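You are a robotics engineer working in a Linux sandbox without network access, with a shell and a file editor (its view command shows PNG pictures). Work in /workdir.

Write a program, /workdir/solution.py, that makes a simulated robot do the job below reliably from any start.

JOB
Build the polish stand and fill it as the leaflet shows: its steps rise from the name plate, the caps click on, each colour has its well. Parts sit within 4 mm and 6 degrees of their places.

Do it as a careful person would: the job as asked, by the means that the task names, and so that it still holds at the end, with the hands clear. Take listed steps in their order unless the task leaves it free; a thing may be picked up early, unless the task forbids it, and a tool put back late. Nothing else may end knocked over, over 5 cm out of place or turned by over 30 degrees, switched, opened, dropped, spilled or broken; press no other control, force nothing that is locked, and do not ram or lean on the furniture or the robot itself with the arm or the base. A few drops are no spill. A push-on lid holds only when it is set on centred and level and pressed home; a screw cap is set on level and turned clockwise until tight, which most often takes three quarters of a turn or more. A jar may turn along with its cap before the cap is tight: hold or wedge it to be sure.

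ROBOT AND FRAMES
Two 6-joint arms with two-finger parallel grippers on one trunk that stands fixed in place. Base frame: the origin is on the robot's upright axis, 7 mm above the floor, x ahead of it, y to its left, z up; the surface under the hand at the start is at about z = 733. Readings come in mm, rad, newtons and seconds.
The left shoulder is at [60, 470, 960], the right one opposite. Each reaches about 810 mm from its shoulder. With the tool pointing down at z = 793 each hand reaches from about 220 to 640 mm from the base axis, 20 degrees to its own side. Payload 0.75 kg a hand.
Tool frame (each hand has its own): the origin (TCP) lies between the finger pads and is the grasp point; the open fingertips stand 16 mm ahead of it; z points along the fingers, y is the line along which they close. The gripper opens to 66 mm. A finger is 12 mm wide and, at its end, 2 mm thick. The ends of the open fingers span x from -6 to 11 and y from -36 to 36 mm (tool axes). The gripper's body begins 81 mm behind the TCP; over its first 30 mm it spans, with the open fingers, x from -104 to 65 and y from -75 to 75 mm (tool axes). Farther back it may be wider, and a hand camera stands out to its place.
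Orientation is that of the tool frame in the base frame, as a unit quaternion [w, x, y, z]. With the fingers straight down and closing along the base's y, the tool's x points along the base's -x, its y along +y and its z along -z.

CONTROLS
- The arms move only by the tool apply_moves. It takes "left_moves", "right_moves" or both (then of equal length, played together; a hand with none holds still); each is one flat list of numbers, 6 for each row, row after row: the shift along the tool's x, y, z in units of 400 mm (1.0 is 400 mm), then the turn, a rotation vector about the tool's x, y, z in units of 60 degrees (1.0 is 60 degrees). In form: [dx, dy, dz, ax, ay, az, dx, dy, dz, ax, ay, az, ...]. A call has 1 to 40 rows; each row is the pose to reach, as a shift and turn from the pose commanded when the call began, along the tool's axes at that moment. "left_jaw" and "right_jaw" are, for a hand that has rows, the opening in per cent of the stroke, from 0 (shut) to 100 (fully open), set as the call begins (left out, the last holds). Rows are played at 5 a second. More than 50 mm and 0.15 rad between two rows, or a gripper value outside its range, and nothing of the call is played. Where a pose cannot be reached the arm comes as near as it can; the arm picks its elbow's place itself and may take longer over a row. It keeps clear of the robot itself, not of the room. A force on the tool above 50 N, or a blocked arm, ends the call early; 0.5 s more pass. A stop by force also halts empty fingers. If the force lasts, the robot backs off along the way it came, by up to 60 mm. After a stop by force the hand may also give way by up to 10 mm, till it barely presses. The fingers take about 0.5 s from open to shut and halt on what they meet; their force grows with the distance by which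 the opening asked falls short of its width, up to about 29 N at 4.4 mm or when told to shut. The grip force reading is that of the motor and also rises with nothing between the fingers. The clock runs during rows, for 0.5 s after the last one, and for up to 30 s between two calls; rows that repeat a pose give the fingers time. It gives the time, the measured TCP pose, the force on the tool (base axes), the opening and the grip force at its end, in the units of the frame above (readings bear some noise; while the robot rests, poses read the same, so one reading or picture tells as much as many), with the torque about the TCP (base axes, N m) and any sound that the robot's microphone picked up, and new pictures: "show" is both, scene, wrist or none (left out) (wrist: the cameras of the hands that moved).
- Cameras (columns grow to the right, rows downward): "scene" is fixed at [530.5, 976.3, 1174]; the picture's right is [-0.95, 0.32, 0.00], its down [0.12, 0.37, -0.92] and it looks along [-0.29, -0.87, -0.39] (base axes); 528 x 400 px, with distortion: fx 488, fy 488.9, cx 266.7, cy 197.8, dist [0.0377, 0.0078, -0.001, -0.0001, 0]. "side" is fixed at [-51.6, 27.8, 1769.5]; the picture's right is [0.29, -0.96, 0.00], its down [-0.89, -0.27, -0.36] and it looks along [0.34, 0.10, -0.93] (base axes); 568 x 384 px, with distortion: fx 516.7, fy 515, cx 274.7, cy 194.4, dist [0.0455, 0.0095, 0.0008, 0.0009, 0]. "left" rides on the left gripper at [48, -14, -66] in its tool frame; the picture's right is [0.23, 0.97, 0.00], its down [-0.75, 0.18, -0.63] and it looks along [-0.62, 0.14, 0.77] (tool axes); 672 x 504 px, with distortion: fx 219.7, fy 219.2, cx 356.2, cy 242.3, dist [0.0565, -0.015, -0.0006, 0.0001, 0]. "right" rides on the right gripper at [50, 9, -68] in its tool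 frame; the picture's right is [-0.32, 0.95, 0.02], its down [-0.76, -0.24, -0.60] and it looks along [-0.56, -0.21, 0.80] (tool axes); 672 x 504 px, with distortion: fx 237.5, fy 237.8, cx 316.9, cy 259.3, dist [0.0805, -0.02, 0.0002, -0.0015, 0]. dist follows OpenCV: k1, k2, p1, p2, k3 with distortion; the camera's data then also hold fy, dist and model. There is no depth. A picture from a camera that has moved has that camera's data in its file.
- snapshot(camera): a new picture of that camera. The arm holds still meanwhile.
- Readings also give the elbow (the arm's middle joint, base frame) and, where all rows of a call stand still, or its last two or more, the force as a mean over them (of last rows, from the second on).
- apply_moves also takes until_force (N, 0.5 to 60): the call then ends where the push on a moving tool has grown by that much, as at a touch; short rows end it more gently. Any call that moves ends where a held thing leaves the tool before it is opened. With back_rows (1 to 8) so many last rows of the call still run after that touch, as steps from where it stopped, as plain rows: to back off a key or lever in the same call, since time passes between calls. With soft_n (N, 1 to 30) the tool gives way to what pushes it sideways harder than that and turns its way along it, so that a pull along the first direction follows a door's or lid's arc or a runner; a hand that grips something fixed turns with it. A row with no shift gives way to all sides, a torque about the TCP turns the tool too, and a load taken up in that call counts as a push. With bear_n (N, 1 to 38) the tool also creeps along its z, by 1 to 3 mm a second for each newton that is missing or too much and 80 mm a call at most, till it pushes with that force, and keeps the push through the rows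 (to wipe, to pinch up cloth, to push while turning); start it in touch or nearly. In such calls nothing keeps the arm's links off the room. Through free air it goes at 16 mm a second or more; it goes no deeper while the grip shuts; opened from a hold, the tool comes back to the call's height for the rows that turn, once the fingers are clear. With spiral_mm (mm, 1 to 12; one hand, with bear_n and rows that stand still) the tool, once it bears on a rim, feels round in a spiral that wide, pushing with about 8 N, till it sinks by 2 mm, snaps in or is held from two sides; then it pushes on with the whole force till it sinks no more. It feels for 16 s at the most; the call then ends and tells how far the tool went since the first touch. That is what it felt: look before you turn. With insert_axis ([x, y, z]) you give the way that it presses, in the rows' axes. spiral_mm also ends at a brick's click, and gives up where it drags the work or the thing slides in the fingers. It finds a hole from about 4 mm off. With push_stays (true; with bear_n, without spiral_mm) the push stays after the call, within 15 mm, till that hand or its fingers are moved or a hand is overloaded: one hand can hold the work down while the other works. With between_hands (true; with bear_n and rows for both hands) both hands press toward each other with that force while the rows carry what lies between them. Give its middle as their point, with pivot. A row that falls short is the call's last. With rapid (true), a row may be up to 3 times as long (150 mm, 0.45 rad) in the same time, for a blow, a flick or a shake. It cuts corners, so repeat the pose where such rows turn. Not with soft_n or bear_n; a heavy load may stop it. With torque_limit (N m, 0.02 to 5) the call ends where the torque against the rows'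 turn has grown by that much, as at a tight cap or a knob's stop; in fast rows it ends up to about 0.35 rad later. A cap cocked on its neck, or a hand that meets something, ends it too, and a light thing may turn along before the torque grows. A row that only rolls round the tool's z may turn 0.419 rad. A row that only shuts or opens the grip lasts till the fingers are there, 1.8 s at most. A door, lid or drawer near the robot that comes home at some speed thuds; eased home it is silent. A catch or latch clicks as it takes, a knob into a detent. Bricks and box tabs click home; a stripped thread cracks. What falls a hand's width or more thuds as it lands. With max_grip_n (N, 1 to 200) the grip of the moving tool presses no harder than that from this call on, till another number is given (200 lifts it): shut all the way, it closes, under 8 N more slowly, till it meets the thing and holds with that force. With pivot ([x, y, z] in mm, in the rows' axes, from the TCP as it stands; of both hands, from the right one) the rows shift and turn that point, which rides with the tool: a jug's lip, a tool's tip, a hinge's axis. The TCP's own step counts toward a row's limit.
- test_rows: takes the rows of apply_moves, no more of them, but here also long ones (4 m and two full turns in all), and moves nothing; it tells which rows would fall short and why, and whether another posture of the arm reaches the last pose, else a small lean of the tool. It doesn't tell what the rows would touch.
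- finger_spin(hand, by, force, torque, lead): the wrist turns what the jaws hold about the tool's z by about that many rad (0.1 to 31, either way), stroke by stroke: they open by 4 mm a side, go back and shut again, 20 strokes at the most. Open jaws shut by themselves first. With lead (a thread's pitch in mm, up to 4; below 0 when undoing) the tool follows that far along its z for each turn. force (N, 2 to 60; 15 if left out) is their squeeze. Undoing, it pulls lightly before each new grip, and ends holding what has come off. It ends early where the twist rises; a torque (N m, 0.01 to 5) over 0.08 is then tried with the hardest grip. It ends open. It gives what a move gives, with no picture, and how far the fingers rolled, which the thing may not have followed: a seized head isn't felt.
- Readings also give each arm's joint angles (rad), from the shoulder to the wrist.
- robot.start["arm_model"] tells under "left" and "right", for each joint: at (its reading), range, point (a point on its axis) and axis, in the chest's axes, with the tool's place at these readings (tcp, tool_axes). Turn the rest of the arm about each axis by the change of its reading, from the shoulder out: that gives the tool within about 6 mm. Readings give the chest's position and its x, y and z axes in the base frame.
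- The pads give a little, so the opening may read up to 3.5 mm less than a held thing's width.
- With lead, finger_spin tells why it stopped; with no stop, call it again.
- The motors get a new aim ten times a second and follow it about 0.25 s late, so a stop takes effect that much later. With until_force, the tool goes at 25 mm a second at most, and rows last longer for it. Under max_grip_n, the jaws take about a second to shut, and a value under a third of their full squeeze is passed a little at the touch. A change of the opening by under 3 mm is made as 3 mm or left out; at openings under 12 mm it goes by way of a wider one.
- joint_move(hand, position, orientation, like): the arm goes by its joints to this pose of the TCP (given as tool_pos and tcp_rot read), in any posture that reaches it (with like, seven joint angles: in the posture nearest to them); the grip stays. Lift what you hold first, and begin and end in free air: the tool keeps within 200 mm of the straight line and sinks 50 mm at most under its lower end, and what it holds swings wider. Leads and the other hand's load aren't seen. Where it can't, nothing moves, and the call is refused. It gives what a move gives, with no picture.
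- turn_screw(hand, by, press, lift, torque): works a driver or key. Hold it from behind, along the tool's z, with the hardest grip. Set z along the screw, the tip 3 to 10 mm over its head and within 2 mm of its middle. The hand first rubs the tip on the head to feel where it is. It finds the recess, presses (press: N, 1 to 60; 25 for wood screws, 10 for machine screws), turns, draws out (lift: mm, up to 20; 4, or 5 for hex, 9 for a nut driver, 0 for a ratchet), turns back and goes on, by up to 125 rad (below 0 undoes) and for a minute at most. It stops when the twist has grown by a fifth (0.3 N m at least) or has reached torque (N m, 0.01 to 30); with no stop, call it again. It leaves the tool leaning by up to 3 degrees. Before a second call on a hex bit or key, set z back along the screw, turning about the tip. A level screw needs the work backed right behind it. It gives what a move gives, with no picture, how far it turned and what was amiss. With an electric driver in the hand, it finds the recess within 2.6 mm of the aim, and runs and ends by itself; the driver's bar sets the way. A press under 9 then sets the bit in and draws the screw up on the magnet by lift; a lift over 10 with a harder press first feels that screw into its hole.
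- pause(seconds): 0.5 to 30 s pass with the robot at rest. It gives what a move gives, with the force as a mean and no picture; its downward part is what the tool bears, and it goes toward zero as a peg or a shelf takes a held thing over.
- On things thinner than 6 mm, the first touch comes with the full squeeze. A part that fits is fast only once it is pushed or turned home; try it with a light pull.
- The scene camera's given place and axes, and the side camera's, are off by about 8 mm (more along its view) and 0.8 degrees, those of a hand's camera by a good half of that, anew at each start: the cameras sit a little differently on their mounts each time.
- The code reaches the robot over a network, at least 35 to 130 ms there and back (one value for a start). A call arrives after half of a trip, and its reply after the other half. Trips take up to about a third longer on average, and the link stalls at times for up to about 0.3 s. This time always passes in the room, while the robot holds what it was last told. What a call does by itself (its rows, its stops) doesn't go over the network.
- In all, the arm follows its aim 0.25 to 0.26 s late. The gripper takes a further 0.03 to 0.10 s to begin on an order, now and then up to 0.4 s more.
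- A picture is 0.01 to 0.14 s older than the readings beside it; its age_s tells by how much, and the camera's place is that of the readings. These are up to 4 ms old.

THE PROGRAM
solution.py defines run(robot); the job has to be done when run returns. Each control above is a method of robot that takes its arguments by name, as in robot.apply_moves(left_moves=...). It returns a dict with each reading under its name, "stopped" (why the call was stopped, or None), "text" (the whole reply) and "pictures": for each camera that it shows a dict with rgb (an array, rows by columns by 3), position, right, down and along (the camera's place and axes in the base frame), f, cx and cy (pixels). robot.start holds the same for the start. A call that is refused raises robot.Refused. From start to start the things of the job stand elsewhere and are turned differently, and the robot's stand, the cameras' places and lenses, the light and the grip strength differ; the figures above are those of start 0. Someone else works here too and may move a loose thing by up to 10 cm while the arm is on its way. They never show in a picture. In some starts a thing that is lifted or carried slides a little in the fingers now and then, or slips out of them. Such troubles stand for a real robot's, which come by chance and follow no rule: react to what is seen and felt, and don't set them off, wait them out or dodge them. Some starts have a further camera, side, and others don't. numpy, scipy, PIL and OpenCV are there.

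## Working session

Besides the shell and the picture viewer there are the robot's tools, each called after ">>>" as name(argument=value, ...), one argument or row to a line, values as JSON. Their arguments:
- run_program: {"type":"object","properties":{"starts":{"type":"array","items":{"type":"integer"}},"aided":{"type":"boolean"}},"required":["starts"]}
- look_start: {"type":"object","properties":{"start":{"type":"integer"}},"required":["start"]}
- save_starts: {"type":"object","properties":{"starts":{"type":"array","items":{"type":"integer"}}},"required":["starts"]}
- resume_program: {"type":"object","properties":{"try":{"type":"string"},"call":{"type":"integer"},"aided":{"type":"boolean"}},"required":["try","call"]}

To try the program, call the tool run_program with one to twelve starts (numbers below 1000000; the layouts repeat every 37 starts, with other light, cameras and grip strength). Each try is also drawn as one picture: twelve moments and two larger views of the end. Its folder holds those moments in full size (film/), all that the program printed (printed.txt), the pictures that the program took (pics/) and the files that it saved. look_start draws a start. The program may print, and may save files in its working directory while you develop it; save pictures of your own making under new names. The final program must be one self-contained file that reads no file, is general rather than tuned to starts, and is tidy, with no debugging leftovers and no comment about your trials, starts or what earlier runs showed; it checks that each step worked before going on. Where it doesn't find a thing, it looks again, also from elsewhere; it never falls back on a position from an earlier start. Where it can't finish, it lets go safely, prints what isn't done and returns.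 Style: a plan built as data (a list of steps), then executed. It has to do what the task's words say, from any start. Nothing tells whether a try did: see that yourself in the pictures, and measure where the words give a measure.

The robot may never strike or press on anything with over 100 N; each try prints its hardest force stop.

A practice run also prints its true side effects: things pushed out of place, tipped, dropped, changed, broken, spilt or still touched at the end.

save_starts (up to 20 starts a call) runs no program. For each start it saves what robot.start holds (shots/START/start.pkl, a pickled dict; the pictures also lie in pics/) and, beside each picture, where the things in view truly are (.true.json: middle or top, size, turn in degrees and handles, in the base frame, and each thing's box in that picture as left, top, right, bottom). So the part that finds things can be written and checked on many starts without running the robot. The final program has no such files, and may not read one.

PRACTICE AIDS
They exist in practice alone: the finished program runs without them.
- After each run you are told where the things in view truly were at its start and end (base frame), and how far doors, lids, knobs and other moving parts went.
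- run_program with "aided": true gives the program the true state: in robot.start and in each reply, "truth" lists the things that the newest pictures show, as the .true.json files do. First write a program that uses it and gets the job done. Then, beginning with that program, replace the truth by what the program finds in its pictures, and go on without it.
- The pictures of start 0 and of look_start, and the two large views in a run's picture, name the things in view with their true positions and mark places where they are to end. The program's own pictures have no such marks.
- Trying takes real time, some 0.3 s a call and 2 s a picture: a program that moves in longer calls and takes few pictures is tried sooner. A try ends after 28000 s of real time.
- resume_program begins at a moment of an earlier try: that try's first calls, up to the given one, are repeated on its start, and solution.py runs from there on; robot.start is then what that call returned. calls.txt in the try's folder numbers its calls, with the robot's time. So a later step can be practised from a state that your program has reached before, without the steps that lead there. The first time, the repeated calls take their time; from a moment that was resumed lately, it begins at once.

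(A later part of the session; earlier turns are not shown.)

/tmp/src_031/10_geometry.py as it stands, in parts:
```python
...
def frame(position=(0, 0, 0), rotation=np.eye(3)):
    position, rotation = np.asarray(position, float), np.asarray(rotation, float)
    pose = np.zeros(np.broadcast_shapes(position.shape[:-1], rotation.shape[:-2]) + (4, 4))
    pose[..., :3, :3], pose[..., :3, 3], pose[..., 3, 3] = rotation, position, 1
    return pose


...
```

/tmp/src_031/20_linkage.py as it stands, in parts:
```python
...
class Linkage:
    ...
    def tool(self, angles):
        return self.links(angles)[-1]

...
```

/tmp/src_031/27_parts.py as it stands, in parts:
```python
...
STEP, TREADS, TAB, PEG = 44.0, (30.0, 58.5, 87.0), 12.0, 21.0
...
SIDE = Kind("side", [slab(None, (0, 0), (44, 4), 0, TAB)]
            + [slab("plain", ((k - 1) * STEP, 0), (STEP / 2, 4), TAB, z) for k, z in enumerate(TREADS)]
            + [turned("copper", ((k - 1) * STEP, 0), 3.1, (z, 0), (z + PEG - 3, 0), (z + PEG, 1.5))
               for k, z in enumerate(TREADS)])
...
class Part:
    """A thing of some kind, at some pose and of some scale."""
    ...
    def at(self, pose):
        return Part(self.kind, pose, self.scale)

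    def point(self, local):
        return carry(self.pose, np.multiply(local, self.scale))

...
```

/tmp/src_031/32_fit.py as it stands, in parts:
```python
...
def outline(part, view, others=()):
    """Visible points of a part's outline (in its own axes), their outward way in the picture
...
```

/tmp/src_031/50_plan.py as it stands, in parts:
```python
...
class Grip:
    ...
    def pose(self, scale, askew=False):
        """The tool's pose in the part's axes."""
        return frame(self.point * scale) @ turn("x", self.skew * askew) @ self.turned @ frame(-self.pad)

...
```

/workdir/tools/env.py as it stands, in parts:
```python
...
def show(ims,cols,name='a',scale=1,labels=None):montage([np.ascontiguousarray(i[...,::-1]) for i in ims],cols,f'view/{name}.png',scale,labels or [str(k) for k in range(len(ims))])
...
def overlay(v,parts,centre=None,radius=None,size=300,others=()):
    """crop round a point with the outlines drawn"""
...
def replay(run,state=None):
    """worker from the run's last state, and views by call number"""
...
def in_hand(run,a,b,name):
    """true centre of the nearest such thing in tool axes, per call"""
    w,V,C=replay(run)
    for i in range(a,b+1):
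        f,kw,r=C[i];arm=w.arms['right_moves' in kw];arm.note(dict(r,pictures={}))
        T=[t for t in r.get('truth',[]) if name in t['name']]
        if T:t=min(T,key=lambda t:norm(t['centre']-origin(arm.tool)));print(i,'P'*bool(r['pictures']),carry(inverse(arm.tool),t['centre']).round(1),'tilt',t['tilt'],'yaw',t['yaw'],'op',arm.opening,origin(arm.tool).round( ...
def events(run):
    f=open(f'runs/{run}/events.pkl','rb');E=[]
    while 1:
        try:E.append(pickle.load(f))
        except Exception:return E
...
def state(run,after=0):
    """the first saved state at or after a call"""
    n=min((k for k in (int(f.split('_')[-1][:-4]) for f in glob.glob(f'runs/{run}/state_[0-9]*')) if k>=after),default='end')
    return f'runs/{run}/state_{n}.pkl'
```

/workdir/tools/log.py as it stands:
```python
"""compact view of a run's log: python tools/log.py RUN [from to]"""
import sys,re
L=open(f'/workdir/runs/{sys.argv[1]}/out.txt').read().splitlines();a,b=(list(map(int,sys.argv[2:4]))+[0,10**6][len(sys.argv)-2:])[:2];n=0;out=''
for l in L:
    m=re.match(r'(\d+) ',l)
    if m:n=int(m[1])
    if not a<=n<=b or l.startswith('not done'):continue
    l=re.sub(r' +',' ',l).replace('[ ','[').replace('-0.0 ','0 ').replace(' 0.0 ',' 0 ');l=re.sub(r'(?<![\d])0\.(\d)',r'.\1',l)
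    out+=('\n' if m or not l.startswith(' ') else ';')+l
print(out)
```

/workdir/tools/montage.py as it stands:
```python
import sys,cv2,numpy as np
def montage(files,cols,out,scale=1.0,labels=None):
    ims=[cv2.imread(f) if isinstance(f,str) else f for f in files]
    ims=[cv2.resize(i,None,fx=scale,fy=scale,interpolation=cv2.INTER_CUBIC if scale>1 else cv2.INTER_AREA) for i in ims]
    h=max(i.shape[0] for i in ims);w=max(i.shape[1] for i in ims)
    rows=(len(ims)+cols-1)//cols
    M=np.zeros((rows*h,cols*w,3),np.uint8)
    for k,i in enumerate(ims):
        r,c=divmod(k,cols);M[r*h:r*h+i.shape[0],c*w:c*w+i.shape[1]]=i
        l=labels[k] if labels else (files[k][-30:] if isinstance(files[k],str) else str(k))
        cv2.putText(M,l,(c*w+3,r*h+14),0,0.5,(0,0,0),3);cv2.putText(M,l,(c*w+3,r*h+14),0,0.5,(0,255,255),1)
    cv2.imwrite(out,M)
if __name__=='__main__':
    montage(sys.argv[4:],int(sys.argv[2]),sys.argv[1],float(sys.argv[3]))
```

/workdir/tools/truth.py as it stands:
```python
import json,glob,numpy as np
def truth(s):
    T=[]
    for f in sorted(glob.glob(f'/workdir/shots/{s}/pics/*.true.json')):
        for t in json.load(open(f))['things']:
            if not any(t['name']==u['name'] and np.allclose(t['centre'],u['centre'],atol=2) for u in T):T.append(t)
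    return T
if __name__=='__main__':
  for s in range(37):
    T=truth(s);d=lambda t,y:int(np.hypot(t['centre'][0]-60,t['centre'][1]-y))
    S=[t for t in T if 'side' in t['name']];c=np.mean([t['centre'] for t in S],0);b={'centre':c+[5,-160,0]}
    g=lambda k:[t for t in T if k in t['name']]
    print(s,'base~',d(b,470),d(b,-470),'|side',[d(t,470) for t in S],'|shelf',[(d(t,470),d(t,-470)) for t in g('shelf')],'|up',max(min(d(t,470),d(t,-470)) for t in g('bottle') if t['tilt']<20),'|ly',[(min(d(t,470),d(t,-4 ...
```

```bash
cd /workdir && python tools/log.py 031_start44 399 419; python tools/log.py 031_start44 115 157; ./py - <<'E'
from env import *
run='031_start44'
w,V,C=replay(run,state(run,400))
ks=[i for i in sorted(V) if 400<=i<=424];print(ks)
show([V[i].rgb[::-1,::-1] for i in ks[:12]],4,scale=.5,labels=[str(k) for k in ks])
in_hand(run,405,419,'bottle')
E
```

```text
399 STEP put in the left bottle of the top shelf cpu 46
399 HOP bottle [502.9 373.4 786.0] yaw -51.2 tilt .6 s 1.035 sup .80 n 310 1.1 l g[0 0 54] w16 t14>15 [585 163 847]; refit bottle [1.7 2.9 -.2 .1 -.1 .4] .79 45; refit bottle [.3 -.6 -.2 0 -.2 -.1] .73 46; closed 15.1 [-.5 .7 .8 .2 0 -.1]; load [.4 -.2 1.3 0 1.2 .0] .81 25; stand [-.3 .2 1.2 0 .2 -.0] .85 114; refit shelf [-.1 0 .0 0 0 .0] .85 91; load [.1 .2 .3 -.1 0 -.1] .73 24; stand [.4 -.2 0 0 0 .0] .83 128; refit shelf [-.1 0 0 0 0 .0] .84 103; above [-2.5 .9 7.9 .2 .7 -.0]; in 2.8 [-1.5 1.3 6.5 .1 .2 .1] [5.7 -3.4 -1.2]; load [.5 .1 .4 0 1.0 -.0] .83 24; stand [-.7 .7 -.1 0 -.1 -.1] .71 108; refit shelf [-.2 .1 0 0 0 .1] .83 101; above [-.9 0 14.2 -.1 -.1 .3]; in 2.8 [.6 .8 5.5 -.1 -.2 -.1] [5.2 -2.9 7.9]; jam [3.1 .3 4.6 -.4 -.9 -.1] [-2.4 1.6 8.3]; jam [3.9 -.7 4.1 -.6 -.8 .2] [-10.8 8.4 .7]; jam [2.3 2.8 3.0 0 -.4 .4] [-8.0 7.4 4.5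]; HEARD thud; let go [2.3 2.8 3.0 0 -.4 .4] seen [-1.2 4.7 2.8 -1.1 6.6 .6] .32 77; stand [-1.5 .6 -.3 0 -.1 .6] .77 166
419 TROUBLE put in the left bottle of the top shelf: the bottle does not sit right
419 STEP find the parts cpu 47; stand [.0 0 .4 0 .4 -.0] .00 0; refit bottle [1.1 -1.2 -.3 -.2 -.1 1.8] .16 142; refit cap [.3 -.3 .1 0 0 .2] .63 19; refit cap [.7 .1 .1 0 0 -.0] .61 20; refit cap [.5 -.3 0 .0 0 -.0] .83 14; stand [.6 0 0 0 -.3 .2] .80 1968

115 STEP fit the left side cpu 29
115 HOP side [555.0 262.6 806.0] yaw 173.6 tilt .2 s 1.035 sup .65 n 944 1.4 l g[36 0 72] w8 t15>15 [548 200 755]; refit side [.4 .5 0 .0 -.2 .0] .88 45; refit side [.4 .3 0 .0 -.2 -.1] .83 51; closed 7.0 [1.9 -.1 .4 0 -.6 -.3]; lift [-.2 .1 15.2 .1 .1 .2] [4.2 -1.8 -7.5]; load [4.3 -.1 3.7 .1 3.5 .0] .58 36; stand [0 1.6 -.5 -.1 -.1 -.1] .79 65; load [7.1 .4 4.3 -.2 3.7 -.1] .50 44; stand [.4 .3 .1 0 .0 .1] .84 52; above [-1.4 -.1 13.9 -.2 .2 -.1]; in 4.5 [-4.1 -.2 1.7 .2 .6 -.1] [-4.7 1.1 1.8]; let go [-1.3 -.7 .9 .1 0 -.1] seen [-13.1 .1 3.6 1.1 6.1 .1] .69 96; stand [-.2 -.3 .1 0 -.1 -.1] .79 71
131 TROUBLE fit the left side: the side does not sit right
131 STEP find the parts cpu 29; stand [-.4 .6 -.6 0 .0 -.2] .63 126; refit bottle [-1.0 -.6 .1 .4 -.1 .3] .83 64; refit side [-.1 .8 2.9 .2 .2 .3] .56 398; refit side [-.1 -.8 -.4 -.2 .1 -.5] .66 127
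134 STOCK 3 [0, 0, 0, 0]
134 STEP fit the left side cpu 30
134 HOP side [541.6 201.3 816.3] yaw -6.5 tilt 6.7 s 1.035 sup .65 n 944 1.1 l g[8 0 48] w8 t8>15 [548 202 754]; refit side [.3 -.9 .2 -.4 .2 .0] .79 112; refit side [-.4 .3 .3 0 .2 -.0] .78 115; closed 7.0 [.6 -.1 -1.6 .1 -.1 .1]; lift [-1.0 0 13.7 .2 .2 -.3] [6.6 -3.8 -8.4]; load [1.5 -1.4 -2.5 .6 1.9 -.5] .81 81; stand [.9 -.8 .1 0 .1 .3] .94 36; load [-.4 .1 -.6 .1 -.5 .1] .79 80; stand [.4 .1 .1 0 .0 .0] .85 34; above [-1.4 .8 14.0 0 .3 .3]; in 4.5 [2.0 -1.7 11.1 -.4 -.8 .1] [3.1 -3.4 10.0]; load [-1.8 -.8 .4 .4 -2.4 -.5] .81 80; stand [-.2 -.2 .1 0 .0 -.2] .87 28; above [-1.5 -.2 14.5 0 .2 -.2]; in 4.5 [3.7 -2.7 12.7 -.6 -1.0 .1] [-.7 -.9 9.9]; load [-.6 .2 -.4 .1 -.4 .3] .78 76; stand [.1 0 -.1 0 0 .2] .85 33; above [.4 .1 14.9 .1 -.2 .2]; in 4.5 [-1.6 -1.7 4.0 -.3 .1 -.1] [4.4 -2.1 1.9]; let go [-1.1 -2.0 1.6 -.4 -.3 .0] seen [-.6 -.3 -.2 .2 -.5 -.1] .77 219; stand [-.8 .7 .2 0 -.1 -.7] .81 55
[400, 401, 406, 407, 411, 418, 419, 420, 421, 422, 423, 424]
405  [ 2.1  2.  29.4] tilt 0 yaw -44.0 op 15.1 [508.  374.6 844.9] [ 2.2 -0.7 -8.4]
406 P [-4.6 -4.1 26.7] tilt 1 yaw 151.0 op 15.1 [580.  163.3 944.9] [-11.7   8.6  -0.4]
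407 P [-5.  -4.5 27. ] tilt 1 yaw 150.0 op 15.1 [579.2 163.6 929.4] [-15.3  11.1  -3.1]
408  [-5.4 -4.3 26.9] tilt 2 yaw 150.0 op 15.1 [579.8 163.8 919.4] [-17.1  11.7  -2.1]
409  [-4.9 -3.8 26.5] tilt 0 yaw 151.0 op 15.1 [580.2 164.3 917.9] [ 5.7 -3.4 -1.2]
410  [-5.3 -4.4 26.7] tilt 1 yaw 151.0 op 15.1 [577.8 164.7 935.2] [-17.7  11.6  -3.9]
411 P [-4.3 -4.  26.8] tilt 1 yaw 151.0 op 15.1 [579.8 164.1 926.1] [-7.6  4.7  0.6]
412  [-4.4 -4.4 26.8] tilt 1 yaw 151.0 op 15.1 [579.8 163.8 926. ] [-6.1  3.3  1.7]
413  [-6.9 -4.3 26.5] tilt 9 yaw 148.0 op 15.1 [581.3 164.6 917.4] [ 5.2 -2.9  7.9]
414  [-7.6 -3.4 25.3] tilt 11 yaw 148.0 op 15.1 [583.  164.6 916.4] [-2.4  1.6  8.3]
415  [-8.5 -3.3 25.6] tilt 13 yaw 147.0 op 15.1 [583.9 163.7 915.9] [-10.8   8.4   0.7]
416  [-9.  -4.1 24.4] tilt 19 yaw 144.0 op 15.0 [582.7 166.5 914.8] [-8.   7.4  4.5]
417  [-9.1 -4.2 24.2] tilt 19 yaw 144.0 op 15.0 [582.8 165.4 914.7] [ 18.5 -12.    4.3]
418 P [ 47.1   8.1 172.4] tilt 86 yaw 91.0 op 28.1 [582.4 166.7 914.4] [14.8 -8.9  1.8]
419 P [ 41.5   9.3 214.2] tilt 86 yaw 91.0 op 28.1 [580.  167.2 957.1] [-18.7  12.8  -5.7]
```

View /workdir/view/a.png

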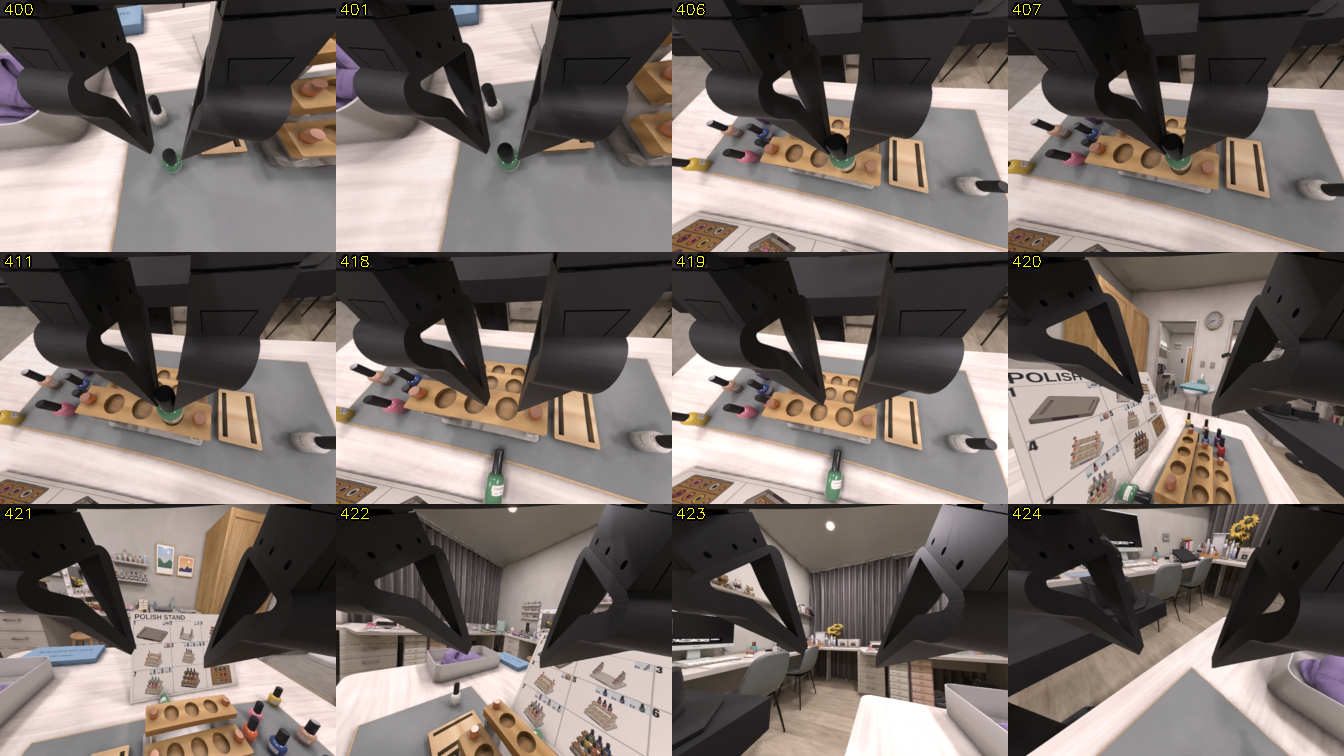

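```bash
cd /workdir && for r in "116 95 118" "227 95 118" "47 150 171"; do set -- $r; python tools/log.py 031_start$1 $2 $3 | grep "HOP side" | tail -1 | cut -c1-1100; done; ./py - <<'E'
from env import *
in_hand('031_start44',118,130,'side')
E
```

```text
154 HOP side [511.0 143.9 802.5] yaw 174.2 tilt .2 s .983 sup .76 n 862 1.6 l g[36 0 72] w8 t15>14 [506 84 753]; refit side [1.1 .7 -.3 0 -.5 -.1] .84 44; refit side [.2 -.2 -.1 -.1 -.1 -.1] .87 46; closed 6.4 [.2 0 -.9 .1 0 -.1]; lift [-.2 -.1 15.9 .1 0 -.1] [1.2 -1.4 -6.4]; load [4.5 -.5 5.1 -.1 4.6 .6] .79 34; stand [-2.1 1.6 -.8 0 -.1 -.3] .85 37; SLID [61.0 70.0 29.0 61.0 61.0 41.0 27.0]; load [5.8 -.2 5.2 .2 2.8 .4] .69 38; stand [.0 .6 .6 0 .1 .2] .95 30; above [-.5 1.6 13.4 .4 .1 -.1]; in 4.2 [-3.2 -.5 1.6 .1 .5 -.2] [-8.6 6.5 2.8]; let go [-1.8 -.6 -1.3 -.2 .2 -.3] seen [-10.3 -.2 1.2 .8 5.2 -.5] .69 74; stand [.1 .3 -.1 0 -.2 -.3] .84 65
118  [-34.8   2.6  20.6] tilt 0 yaw 84.0 op 19.9 [523.5 267.6 835.7] [ 1.5 -0.2  3.4]
119  [-31.3   2.9  15.7] tilt 0 yaw 84.0 op 19.9 [525.4 267.2 830. ] [-10.9   4.5   2.4]
120  [-31.8   3.4  15.4] tilt 0 yaw 84.0 op 7.0 [525.8 266.8 829.7] [-16.4   7.1   2.4]
121  [-31.8   3.4  15.9] tilt 0 yaw 84.0 op 7.0 [526.  266.7 831.3] [-11.2   5.5  -1. ]
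122  [-31.1   4.1  15.8] tilt 0 yaw 84.0 op 7.0 [525.5 266.8 845. ] [ 4.2 -1.8 -7.5]
123  [-31.8   3.9  16. ] tilt 0 yaw 84.0 op 7.0 [524.9 267.1 859.4] [ 3.4 -1.6 -7.8]
124 P [-38.   -3.9  14.1] tilt 0 yaw -96.0 op 7.0 [576.8 196.9 869.7] [ 1.8 -0.9  3. ]
125 P [-37.4  -3.6  14.4] tilt 4 yaw -97.0 op 7.0 [576.4 198.2 853.9] [-16.3   9.1  -0.5]
126  [-38.2  -3.1  14.3] tilt 7 yaw -97.0 op 7.0 [574.6 198.5 849.7] [-16.9  10.3  -0.3]
127  [-38.2  -3.6  15.2] tilt 8 yaw -97.0 op 7.0 [572.6 197.8 837.3] [-4.7  1.1  1.8]
128  [-38.2  -2.9  14.3] tilt 7 yaw -97.0 op 7.0 [574.6 197.5 836.8] [12.2 -7.   8.8]
129  [-38.4  -3.1  14.3] tilt 7 yaw -97.0 op 7.0 [574.7 197.4 836.8] [ 5.9 -3.9  0.8]
130 P [-38.3  -3.2  14.3] tilt 7 yaw -97.0 op 19.9 [574.6 197.3 836.8] [ 6.8 -3.5 -1.9]
```

```bash
cd /workdir && cat src/32_fit.py; cat tools/stats.py | head -40
```

```text
# ---------------------------------------------------------------- fitting a part to pictures

SIGHT = np.r_[1.5, 3.5, np.arange(7, 170, 6)]
ACROSS = np.arange(-15, 16)


def hidden(points, eye, others, margin=-0.3):
    """Which points other parts hide from the eye."""
    rays = points[:, None] + unit(eye - points)[:, None] * SIGHT[:, None]
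    covered = np.zeros(len(points), bool)
    for other in others:
        near = np.flatnonzero(norm(rays[:, ::3] - other.middle, axis=2).min(1) < other.kind.extent + 12)
        if len(near):
            covered[near] |= other.distance(rays[near]).min(1) < margin
    return covered


def outline(part, view, others=()):
    """Visible points of a part's outline (in its own axes), their outward way in the picture
    and the piece that each belongs to."""
    points, tangents, owners = [], [], []
    for number, piece in enumerate(part.kind.pieces):
        if piece.look is None:
            continue
        pixels = view.project(part.point(piece.corners)).astype(np.float32)
        order = cv2.convexHull(pixels, returnPoints=False)[:, 0]
        order = np.r_[order, order[0]]
        length = np.r_[0, np.cumsum(norm(np.diff(pixels[order], axis=0), axis=1))]
        if cv2.contourArea(pixels[order]) <= 0.9 * length[-1]:
            continue
        count = int(np.clip(length[-1] / 4, 10, 70))
        marks = np.interp((np.arange(count) + 0.5) / count * length[-1], length, np.arange(len(order)))
        start, end = piece.corners[order[marks.astype(int)]], piece.corners[order[marks.astype(int) + 1]]
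        points.extend(start + (end - start) * (marks % 1)[:, None])
        tangents.extend(unit(end - start))
        owners.extend([number] * count)
    points, tangents, owners = np.reshape(points, (-1, 3)), np.reshape(tangents, (-1, 3)), np.array(owners, int)
    pixels = view.project(part.point(points))
    keep = np.flatnonzero(view.shows("anything", pixels) > 0)
    rays = points[keep, None] + unit(part.local(view.eye) - points[keep])[:, None] * SIGHT[:, None]
    looks = np.array([piece.look for piece in part.kind.pieces])[owners[keep]]
    covered = hidden(part.point(points[keep]), view.eye, others)
    for number, piece in enumerate(part.kind.pieces):
        if piece.solid:
            seam = (looks == piece.look) & (piece.distance(points[keep]) < 0.5)
            covered |= (owners[keep] != number) & (seam | (piece.distance(rays).min(1) < -0.1))
    keep = keep[~covered]
    along = unit(view.project(part.point(points[keep] + 0.2 * tangents[keep])) - pixels[keep])
    return points[keep], along[:, ::-1] * [1, -1], owners[keep]


def edges_across(view, pixels, outward, stride, looks):
    """Places (pixels outward) and strengths (0 to 1) of the edges that cross short lines."""
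    line = pixels[:, None] + (outward * stride[:, None])[:, None] * ACROSS[:, None]
    aside = (outward[:, ::-1] * [1, -1])[:, None]
    colours = sum(cv2.remap(view.rgb, (line + k * aside).astype(np.float32), None, cv2.INTER_LINEAR)
                  .astype(np.float32) for k in (-0.8, 0, 0.8)) / 3
    change = (2 * (colours[:, 1:-3] - colours[:, 3:-1]) + colours[:, :-4] - colours[:, 4:]) / 3
    size = norm(change, axis=2)
    before, peak, after = size[:, :-2], size[:, 1:-1], size[:, 2:]
    lighter = change[:, 1:-1].sum(2) > 0
    warmth = np.log((colours[..., 0] + 8) / (colours[..., 2] + 8))
    warmer = warmth[:, :-6] - warmth[:, 6:] > 0.015
    looks = looks[:, None]
    fitting = np.select([looks == "dark", looks == "light", looks == "plain"], [~lighter, lighter, True], warmer)
    fitting &= (peak >= before) & (peak > after) & (view.shows("anything", line[:, 3:-3]) > 0)
    fine = np.clip((after - before) / np.maximum(2 * (2 * peak - before - after), 1e-6), -0.5, 0.5)
    return (ACROSS[3:-3] + fine) * stride[:, None], fitting * peak ** 2 / (peak ** 2 + 20 ** 2), 1 - 2.0 * lighter


def gather_edges(part, views, axes, reach, others):
    """For each outline point: the edges near it, the pixels to a mm there, its piece, and how
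    it moves when the part shifts, turns (both in the given axes) and grows."""
    found = []
    looks = np.array([piece.look for piece in part.kind.pieces])
    for view in views:
        local, outward, owners = outline(part, view, others)
        if len(local):
            points = part.point(local)
            pixels = view.project(points)
            slope = np.stack([dot(view.project(points + 0.1 * axis) - pixels, outward) / 0.1
                              for axis in axes[:3, :3].T], 1)
            grow = dot(slope, (points - origin(part.pose)) @ axes[:3, :3])
            zoom = norm(slope, axis=1)
            found.append(edges_across(view, pixels, outward, np.maximum(0.55, reach * zoom / 12), looks[owners])
                         + (zoom, owners, np.c_[slope, np.cross(carry(inverse(axes), points), slope), grow]))
    return [np.concatenate(column) for column in zip(*found)]


def fit(part, views, play, reaches=(6, 2), axes=None, growth=0.0, others=()):
    """The part, moved so that its outline lies on the pictures' edges.

    `play` is how far it is likely to be off along and about the axes. The result's `support`
    is the share of its visible outline that has an edge, and `seen` is how much was visible.
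    """
    axes = frame(part.middle) if axes is None else axes
    spread = np.r_[play, growth, 0.3]
    result, total = part.at(part.pose), np.zeros(8)
    for reach in reaches:
        found = gather_edges(result, views, axes, reach, others)
        if not found:
            return part.at(part.pose)
        place, strength, glare, zoom, owners, moves = found
        start = total[:7].copy()
        for blur in np.geomspace(reach / 2, max(reach / 10, 0.3), 8):
            miss = place - (moves @ ((total[:7] - start) * spread[:7]))[:, None] - glare * total[7] * spread[7]
            width = np.maximum(blur * zoom, 0.6)
            belief = strength * np.exp(-0.5 * (miss / width[:, None]) ** 2)
            belief *= strength / (belief.sum(1, keepdims=True) + 0.1)
            weight = belief.sum(1) + 1e-9
            rows = np.c_[moves, dot(belief, glare) / weight] * spread
            weighted = rows.T * weight / (0.6 + width ** 2)
            total += np.linalg.solve(weighted @ rows + np.eye(8), weighted @ (dot(belief, miss) / weight) - total)
        step = (total[:7] - start) * spread[:7]
        result.pose = axes @ nudge(np.eye(4), step[:6]) @ inverse(axes) @ result.pose
        result.scale *= 1 + step[6]
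    backing = (strength * (abs(miss) < np.maximum(0.6 * zoom, 0.9)[:, None])).max(1)
    result.support, result.seen = backing.mean(), len(backing)
    result.backing = np.array([backing[owners == k].sum() / max(np.sum(owners == k), 8)
                               for k in range(len(part.kind.pieces))])
    return result
"""insertion attempts by kind: python tools/stats.py RUNPREFIX"""
import sys,re,glob,collections,numpy as np
np.set_printoptions(precision=1,suppress=True,linewidth=200)
N=collections.defaultdict(list);A=collections.defaultdict(list);F=collections.defaultdict(list)
vec=lambda l,k=0:np.array(re.findall(r'\[([^\]]*)\]',l)[k].split(),float)
for f in sorted(sum((glob.glob(f'/workdir/runs/{p}*/out.txt') for p in sys.argv[1:]),[])):
    n=0
    for l in open(f):
        if ' STEP ' in l:step=l
        if ' HOP ' in l:kind=l.split()[2];kind+=step.split()[4] if kind=='shelf' and 'fit' in step else '';n=0
        if l.startswith('    above') and n==0:A[kind].append(vec(l)[:3])
        if l.startswith('    in '):n+=1
        if l.startswith('    let go') and n:N[kind].append(n);F[kind].append(vec(l,1));n=0
for k in N:print(k,dict(sorted(collections.Counter(N[k]).items())),'above',np.median(A[k],0),np.std(A[k],0),'seen',np.median(F[k],0)[:3],np.std(F[k],0),'max',np.abs(F[k]).max(0))
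```

```bash
cd /workdir && cat > tools/sides.py <<'E'
import re,glob,sys
for f in sorted(sum((glob.glob(f'/workdir/runs/{p}*/out.txt') for p in sys.argv[1:]),[])):
    cur=None
    for l in list(open(f))+[' HOP ']:
        if ' HOP ' in l or ' STEP ' in l:
            if cur:print(cur)
            cur=None
        if ' HOP side' in l:cur=f.split('/')[-2].replace('start','')+' '+re.search(r'[lr] g\[.*?t\d+>\d+',l).group(0).replace('  ',' ')+(' R' if '|' in l else '')
        elif cur:
            if l.startswith('    load'):v=re.findall(r'-?[\d.]+',l);cur+=f' ({v[4]} n{v[7]})'
            if 'SLID' in l:cur+=' S'
            if l.startswith('    in '):cur+=' i'
            if l.startswith('    jam'):cur+=' j'
            if 'TROUBLE' in l:cur+=' TROUBLE'
E
python tools/sides.py 023 024 031 | sort -k3,6 | cut -c1-150; ./py - <<'E'
from env import *
ims=[]
for run,ks in (('031_start44',(124,125)),('031_start47',(163,164))):
    w,V,C=replay(run,state(run,0))
    for e in events(run):
        if e[2]=='took' and e[0]<ks[0]:held=e[6]
        if e[2]=='load' and ks[0]-2<=e[0]<=ks[1]+2:
            v=V[e[0]];p=Part(SIDE,e[5],e[4]);ims.append(overlay(v,[p,p.at(v.tool@held)],centre=p.point((36,0,60)),radius=60,size=480))
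show(ims[:4],2)
E
```

```text
023_23 l g[ 8 0 48] w8 t15>15 (-0.7 n116) (-0.3 n117) i (-0.4 n117) i
023_23 l g[ 8 0 48] w8 t15>15 (1.5 n105) (-0.4 n105) i (-0.4 n104) i
023_26 l g[ 8 0 48] w8 t0>0 S (-0.4 n96) (1.1 n91) i
023_26 l g[ 8 0 48] w8 t30>30 (0.1 n108) (-0.2 n110) i
023_28 l g[ 8 0 48] w8 t16>15 (0.4 n117) (0.0 n115) i
023_28 l g[ 8 0 48] w8 t1>0 (0.4 n103) (0.0 n105) i
023_32 l g[ 8 0 48] w8 t1>1 (1.3 n71) (0.3 n71) i
023_32 l g[ 8 0 48] w8 t30>30 (1.2 n83) (-0.2 n83) i
023_33 l g[ 8 0 48] w8 t15>15 (2.0 n100) (0.1 n100) i (-5.3 n97) i
023_33 l g[ 8 0 48] w8 t1>0 R (0.4 n101)
023_33 r g[ 8 0 48] w8 t16>15 (1.2 n105) (-0.5 n105) i
023_34 l g[ 8 0 48] w8 t0>0 (1.4 n78) (0.1 n79) i
023_34 l g[ 8 0 48] w8 t15>15 (2.9 n62) (-0.5 n61) i
023_35 l g[ 8 0 48] w8 t0>0 (-0.7 n105) (-0.1 n105) i
023_35 l g[ 8 0 48] w8 t15>15 (0.6 n103) (-0.7 n103) i
023_36 l g[ 8 0 48] w8 t15>15 (1.4 n66) (0.2 n66) i
023_36 r g[ 8 0 48] w8 t0>0 (0.8 n86) (-0.6 n84) i
023_38 l g[ 8 0 48] w8 t0>0 (1.4 n101) (-0.7 n103) i
023_38 l g[ 8 0 48] w8 t15>14 (0.9 n100) (-0.3 n100) i
023_43 l g[ 8 0 48] w8 t0>0 (-0.9 n99) (0.2 n99) i
023_52 l g[ 8 0 48] w8 t0>0 (0.9 n89) (-0.0 n90) i (0.5 n89) i (0.6 n89) i
023_52 l g[ 8 0 48] w8 t30>30 (1.1 n99) (-0.1 n99) i TROUBLE
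023_59 l g[ 8 0 48] w8 t15>15 (1.0 n95) (-0.7 n96) i
023_59 r g[ 8 0 48] w8 t30>30 (1.4 n90) (0.1 n90) i (-0.7 n91) i (1.3 n92) i (0.9 n91) i
024_111 l g[ 8 0 48] w8 t0>0 (-0.5 n106) (-0.1 n106) i (-0.0 n106) i
024_111 l g[ 8 0 48] w8 t15>15 (1.1 n106) (-0.3 n105) i (-0.4 n104) i
024_113 l g[ 8 0 48] w8 t15>15 (1.5 n59) (-0.2 n59) i
024_113 r g[ 8 0 48] w8 t15>15 (0.3 n98) (0.2 n98) i
024_114 l g[ 8 0 48] w8 t0>0 (-0.8 n102) (-0.2 n103) i (6.7 n99) i
024_114 l g[ 8 0 48] w8 t30>30 (1.2 n117) (-0.5 n115) i
024_116 l g[ 8 0 48] w8 t0>0 (1.5 n45) (-0.1 n45) i
024_41 l g[ 8 0 48] w8 t15>15 R (0.7 n113)
024_41 r g[ 8 0 48] w8 t15>14 (0.5 n98) (-0.3 n99) i
024_41 r g[ 8 0 48] w8 t30>29 (0.1 n116) (-0.3 n116) i
024_44 l g[ 8 0 48] w8 t8>15 (1.4 n77) (-0.4 n74) i
024_47 l g[ 8 0 48] w8 t15>14 (2.1 n90) (-0.4 n90) i (0.8 n90) i (0.7 n93) i (-5.3 n87) i
024_47 r g[ 8 0 48] w8 t31>29 (1.9 n83) (-0.9 n82) i
024_48 l g[ 8 0 48] w8 t0>0 (0.4 n96) (-0.1 n95) i
024_48 l g[ 8 0 48] w8 t15>15 (0.1 n98) (-0.5 n98) i
024_53 l g[ 8 0 48] w8 t0>0 (0.8 n88) (-0.2 n89) i
024_53 l g[ 8 0 48] w8 t15>15 R (-0.6 n120)
024_53 r g[ 8 0 48] w8 t30>30 (0.4 n109) (0.0 n110) i
024_63 l g[ 8 0 48] w8 t0>0 (0.8 n79) (-0.3 n79) i
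024_63 l g[ 8 0 48] w8 t30>30 (0.7 n76) (-0.2 n76) i
024_70 l g[ 8 0 48] w8 t0>1 R (0.3 n97)
024_70 l g[ 8 0 48] w8 t15>15 (0.8 n97) (-0.7 n97) i j j
024_70 r g[ 8 0 48] w8 t15>15 (0.4 n99) (-0.2 n100) i (0.3 n100) i
024_89 l g[ 8 0 48] w8 t0>0 (0.7 n71) (0.5 n74) i (1.1 n71) i
024_89 l g[ 8 0 48] w8 t30>30 (3.2 n83) (-0.0 n83) i
031_116 l g[ 8 0 48] w8 t0>0 (2.0 n47) (-0.7 n46) i (2.9 n45) i (-0.3 n45) i
031_227 l g[ 8 0 48] w8 t0>0 (1.0 n91) (-0.1 n92) i (0.6 n93) i (0.8 n91) i (1.1 n89) i
031_301 l g[ 8 0 48] w8 t1>0 (-1.1 n102) (-0.2 n102) i
031_42 l g[ 8 0 48] w8 t0>0 (1.1 n81) (0.5 n80) i
031_44 l g[ 8 0 48] w8 t8>15 (1.9 n81) (-0.5 n80) i (-2.4 n80) i (-0.4 n76) i
031_47 l g[ 8 0 48] w8 t8>15 (0.2 n94) (0.0 n94) i
031_47 r g[ 8 0 48] w8 t31>29 (1.3 n82) (0.0 n81) i
031_79 l g[ 8 0 48] w8 t0>0 (0.6 n89) (-0.0 n90) i (0.4 n91) i
023_36 l g[36 0 72] w8 t15>15 R (-0.9 n42)
023_43 l g[36 0 72] w8 t0>0 (-0.2 n33) (-0.2 n34) i
023_59 l g[36 0 72] w8 t15>15 R (0.3 n117)
024_113 l g[36 0 72] w8 t30>30 R (-1.1 n47)
024_116 l g[36 0 72] w8 t0>0 (0.2 n37) (-0.1 n37) i
024_41 l g[36 0 72] w8 t0>1 R (0.2 n34)
024_44 l g[36 0 72] w8 t15>15 S (2.4 n32) (3.7 n35) i TROUBLE
024_44 l g[36 0 72] w8 t30>30 (0.3 n89) (-0.6 n89) i j j j
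024_47 l g[36 0 72] w8 t15>15 R (-0.7 n107)
031_116 l g[36 0 72] w8 t0>0 (-0.0 n35) (-0.0 n35) i
031_116 l g[36 0 72] w8 t0>0 (0.2 n37) S (-0.4 n34) i (0.4 n33) i (-1.3 n34) i (0.2 n34) i (0.0 n33) i TROUBLE
031_227 l g[36 0 72] w8 t0>0 (0.0 n34) (-0.0 n34) i
031_227 l g[36 0 72] w8 t0>0 (0.1 n34) S (-1.2 n31) i (-0.6 n31) i (-0.6 n30) i (-1.0 n31) i S (-3.5 n36) i TROUBLE
031_301 l g[36 0 72] w8 t0>0 (-0.2 n35) (0.1 n35) i
031_42 l g[36 0 72] w8 t0>0 (6.9 n38) (-2.6 n37) i
031_44 l g[36 0 72] w8 t15>15 (3.5 n36) (3.7 n44) i TROUBLE
031_44 l g[36 0 72] w8 t30>30 (0.2 n91) (-0.4 n89) i j j
031_47 l g[36 0 72] w8 t15>14 (4.6 n34) S (2.8 n38) i TROUBLE
031_47 l g[36 0 72] w8 t15>15 R (-0.3 n109)
031_79 l g[36 0 72] w8 t0>0 (0.1 n35) (0.3 n36) i j
```

View /workdir/view/a.png

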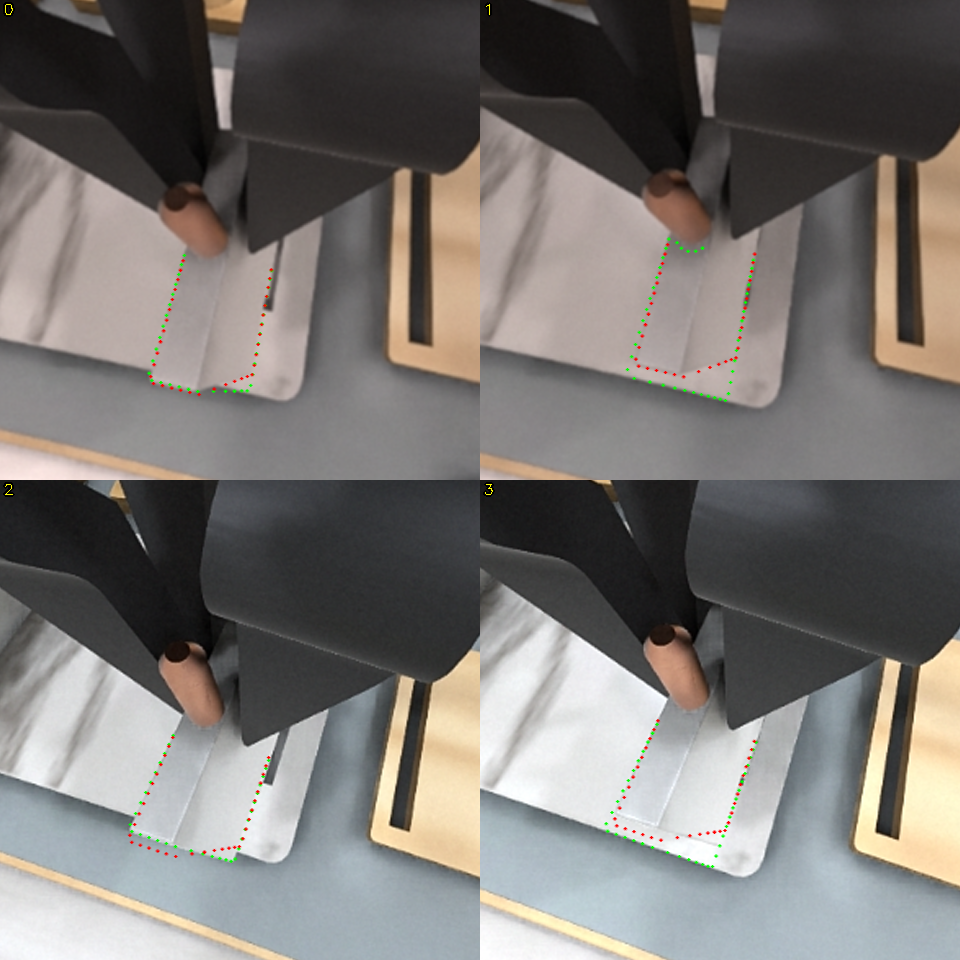

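```bash
cd /workdir && sed -n 1,95p src/30_views.py; for r in 116 227; do python tools/log.py 031_start$r 60 118 | grep "HOP side" | tail -1 | sed 's/stand [^;]*;//g' | cut -c1-1100; done
```

```text
# ---------------------------------------------------------------- pictures and self-calibration

# Expected size of an arm's unknown errors: six joint offsets, six joint gains and the shift
# and turn of its camera on the bracket.
ERROR_SIZE = np.r_[np.radians([0.7, 0.7, 0.7, 3, 1.2, 1.5]), [0.003] + [0.006] * 4 + [0.001],
                   [4.0] * 3, [0.007] * 3]
MID_POSTURE = np.array([0, 0.5, 1.2, 0, 1.4, 0])
VIEW_SLACK = np.array([0.35] * 3 + [0.0009] * 3)
LENS_LIMIT = 3.0
SIFT_SHIFT = 0.25
LOOKS = ("anything", "copper", "bamboo", "dark", "edge")


class View:
    """A hand camera's picture, with the readings that went with it."""

    def __init__(self, arm, picture):
        self.arm, self.angles, self.opening = arm, arm.angles, arm.opening
        self.rgb = np.ascontiguousarray(picture["rgb"], np.uint8)
        axes = np.array([picture["right"], picture["down"], picture["along"]]).T
        self.read = frame(picture["position"], Rotation.from_matrix(axes).as_matrix())
        self.read_tool = arm.read
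        self.focal = np.array([picture["f"], picture.get("fy", picture["f"])])
        self.centre = np.array([picture["cx"], picture["cy"]])
        self.lens = np.array(picture.get("dist", np.zeros(5)), float)
        self.extra, self.spots, self.codes = np.zeros(6), None, None
        self.locate()

    def locate(self):
        """Work out the true poses of camera and tool from the arm's present calibration."""
        correction = self.arm.correction(self.angles)
        self.tool = correction @ self.read_tool
        self.mounted = correction @ self.read @ nudge(np.eye(4), self.arm.errors[12:])
        self.pose = nudge(self.mounted, self.extra)
        self.eye = origin(self.pose)

    def project(self, points):
        """Pixels of points; those behind or far beside the camera land outside the picture."""
        local = (points - self.eye) @ self.pose[:3, :3]
        depth = np.maximum(local[..., 2], 1e-3)
        x, y = local[..., 0] / depth, local[..., 1] / depth
        shrink = np.minimum(1, 6 / np.maximum(np.hypot(x, y), 1))
        x, y = x * shrink, y * shrink
        r = np.minimum(x * x + y * y, LENS_LIMIT)
        k1, k2, p1, p2, k3 = self.lens
        radial = 1 + r * (k1 + r * (k2 + r * k3))
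        bent = np.stack([x * radial + 2 * p1 * x * y + p2 * (r + 2 * x * x),
                         y * radial + p1 * (r + 2 * y * y) + 2 * p2 * x * y], -1)
        return bent * self.focal + self.centre

    def bearings(self, pixels):
        """Unit directions of pixels in the camera's axes."""
        flat = ((np.asarray(pixels, float) - self.centre) / self.focal).reshape(-1, 1, 2)
        flat = cv2.undistortPointsIter(flat, np.eye(3), self.lens, None, None, (3, 20, 1e-6))[:, 0]
        return unit(np.c_[flat, np.ones(len(flat))])

    def rays(self, pixels):
        return self.bearings(pixels) @ self.pose[:3, :3].T

    def clear(self, margin):
        """A mask of the pixels that lie so far from the fingers and from the picture's rim."""
        mask = np.ones(self.rgb.shape[:2], np.uint8)
        for finger in fingers(self.opening):
            corners = self.project(carry(self.tool, finger)).astype(np.int32)
            cv2.fillConvexPoly(mask, cv2.convexHull(corners), 0)
        return cv2.erode(mask, np.ones((2 * margin + 1,) * 2), borderValue=0)

    @cached_property
    def classes(self):
        """For each pixel, one bit for each of the LOOKS."""
        colours = cv2.GaussianBlur(self.rgb.astype(np.float32), (0, 0), 0.7) / self.arm.white
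        red, yellow = np.moveaxis(-np.diff(np.log(colours + 8)), 2, 0)
        bright = np.maximum(np.maximum(colours[..., 0], colours[..., 1]), colours[..., 2])
        copper = (red > 0.1) & (red < 0.55) & (yellow > -0.03) & (yellow < red + 0.03) & (bright > 70)
        bamboo = (red > 0) & (yellow > 0.15) & (yellow > red - 0.03)
        dark = (bright < 85) & (abs(red) < 0.17) & (abs(yellow) < 0.17)
        edge = cv2.morphologyEx(np.log(bright + 10), cv2.MORPH_GRADIENT, np.ones((5, 5))) > 0.12
        return (self.clear(4) * (1 + 2 * copper + 4 * bamboo + 8 * dark + 16 * edge)).astype(np.uint8)

    def mask(self, look):
        return self.classes >> LOOKS.index(look) & 1

    def shows(self, look, pixels):
        """1 where pixels have the look, -1 where they have not and 0 where nothing is to be seen."""
        pixels = np.clip(pixels + 0.5, 0, np.array(self.classes.shape[::-1]) - 1).astype(int)
        bits = self.classes[pixels[..., 1], pixels[..., 0]].astype(np.int8)
        return 2 * (bits >> LOOKS.index(look) & 1) - (bits & 1)

    def colours(self, points):
        """White-balanced colours at points (rows, columns, 3); NaN where they are out of sight."""
        pixels = self.project(points).astype(np.float32)
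        colours = cv2.remap(self.rgb, pixels, None, cv2.INTER_LINEAR) / self.arm.white
        colours[self.shows("anything", pixels) == 0] = np.nan
        return colours

89 HOP side [412.7 416.1 806.1] yaw -177.6 tilt .4 s .971 sup .62 n 794 1.2 l g[36 0 72] w8 t0>0 [417 312 757]; refit side [.2 0 -.5 0 -.3 .3] .80 92; refit side [.1 -.1 -.2 0 0 -.1] .85 86; closed 6.7 [1.4 -.1 -.5 .1 -.1 -.1]; lift [-.3 0 14.1 .1 .3 -.1] [.2 .3 -9.0]; load [.5 -1.2 0 .3 .2 .8] .76 37;  SLID [57.0 65.0 27.0 57.0 56.0 55.0 21.0]; load [-5.0 -.7 2.4 .2 -.4 1.0] .64 34;  above [.5 -.7 13.7 -.1 .1 -.1]; in 4.1 [2.6 .1 7.4 .1 -.3 -.1] [-.1 -.9 10.8]; load [.5 -.2 -.7 .1 .4 .1] .51 33;  above [.1 -.3 12.8 0 .1 .1]; in 4.1 [2.2 0 8.2 0 -.3 -.1] [-1.0 1.7 13.5]; load [-1.2 -.3 -1.2 .1 -1.3 .1] .53 34;  above [1.0 -1.3 14.7 -.2 -.1 .0]; in 4.1 [3.0 -.2 8.0 -.1 -.7 -.4] [3.5 -.5 13.1]; load [1.0 -.3 .2 .1 .2 -.0] .54 34;  above [.0 -.9 13.1 -.2 0 -.1]; in 4.1 [2.7 .4 8.2 -.2 -.4 .2] [-7.8 3.1 10.0]; load [.0 .2 -.3 0 0 -.1] .54 33;  above [.5 .9 13.1 0 0 -.0]; in 4.1 [2.7 -.5 8.3 -.2 -.6 .2] [-.6 .7 11.2]
89 HOP side [411.9 415.5 805.6] yaw -177.1 tilt .4 s .971 sup .66 n 877 1.2 l g[36 0 72] w8 t0>0 [416 311 757]; refit side [.6 .9 -.2 .3 -.1 -.0] .83 64; refit side [.2 .1 -.1 .1 0 -.1] .83 70; closed 6.3 [-.1 -.1 -1.3 0 -.2 .1]; lift [0 .3 14.4 -.1 .1 .2] [-1.0 -.7 -9.7]; load [.3 -.4 -.4 .1 .1 .3] .63 34;  SLID [58.0 69.0 41.0 58.0 57.0 44.0 43.0]; load [-5.8 -.6 1.3 .2 -1.2 1.1] .69 31;  above [-.3 1.2 12.5 .2 .2 .2]; in 4.1 [.8 .1 8.6 -.1 -.2 .3] [1.8 .4 17.2]; load [.2 -.7 -1.4 .2 -.6 .3] .54 31;  above [-.7 .3 12.5 .1 .3 .0]; in 4.1 [1.6 0 9.0 .1 -.4 -.2] [-5.9 2.4 15.6]; load [-.6 -.2 -.4 0 -.6 .2] .59 30;  above [-.3 -.5 12.9 -.2 .2 .1]; in 4.1 [2.0 -1.2 9.2 -.1 -.5 -.2] [-2.3 1.1 15.4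]; load [-.4 -.2 0 0 -1.0 .0] .56 31;  above [-.2 .5 13.0 .1 .1 -.0]; in 4.1 [1.2 -.7 8.3 -.2 -.3 .2] [-.6 -.7 12.9]; SLID [55.0 54.0 34.0 49.0 67.0 34.0 60.0]; load [2.3 .1 -3.0 0 -3.5 .4] .67 36;  above [.7 .2 14.1 -.3 0 -.1]; in 4.1 [2.6 .4 9.1 0 -.7 -.7] [2.0 -1.2 13.9]
```

```bash
cd /workdir && ./py - <<'E'
from env import *
for run,k in (('031_start44',124),('031_start47',163),('031_start116',98)):
    w,V,C=replay(run,state(run,0))
    for e in events(run):
        if e[2]=='took' and e[0]<k:held=e[6]
        if e[2]=='load' and k-2<=e[0]:
            v=V[e[0]];p=Part(SIDE,v.tool@held,e[4])
            print(run,[(36-d,np.bincount(outline(p.at(p.pose@frame(d*X)),v)[2],minlength=7).tolist()) for d in (0,4,8,12)]);break
E
```

```text
031_start44 [(36, [0, 0, 0, 35, 0, 0, 0]), (32, [0, 0, 0, 38, 0, 0, 12]), (28, [0, 0, 0, 40, 0, 0, 21]), (24, [0, 0, 0, 44, 0, 0, 28])]
031_start47 [(36, [0, 0, 0, 34, 0, 0, 0]), (32, [0, 0, 0, 38, 0, 0, 12]), (28, [0, 0, 0, 40, 0, 0, 22]), (24, [0, 0, 0, 43, 0, 0, 35])]
031_start116 [(36, [0, 0, 1, 36, 0, 0, 0]), (32, [0, 0, 2, 38, 0, 0, 0]), (28, [0, 0, 4, 40, 0, 0, 13]), (24, [0, 0, 5, 40, 0, 0, 27])]
```

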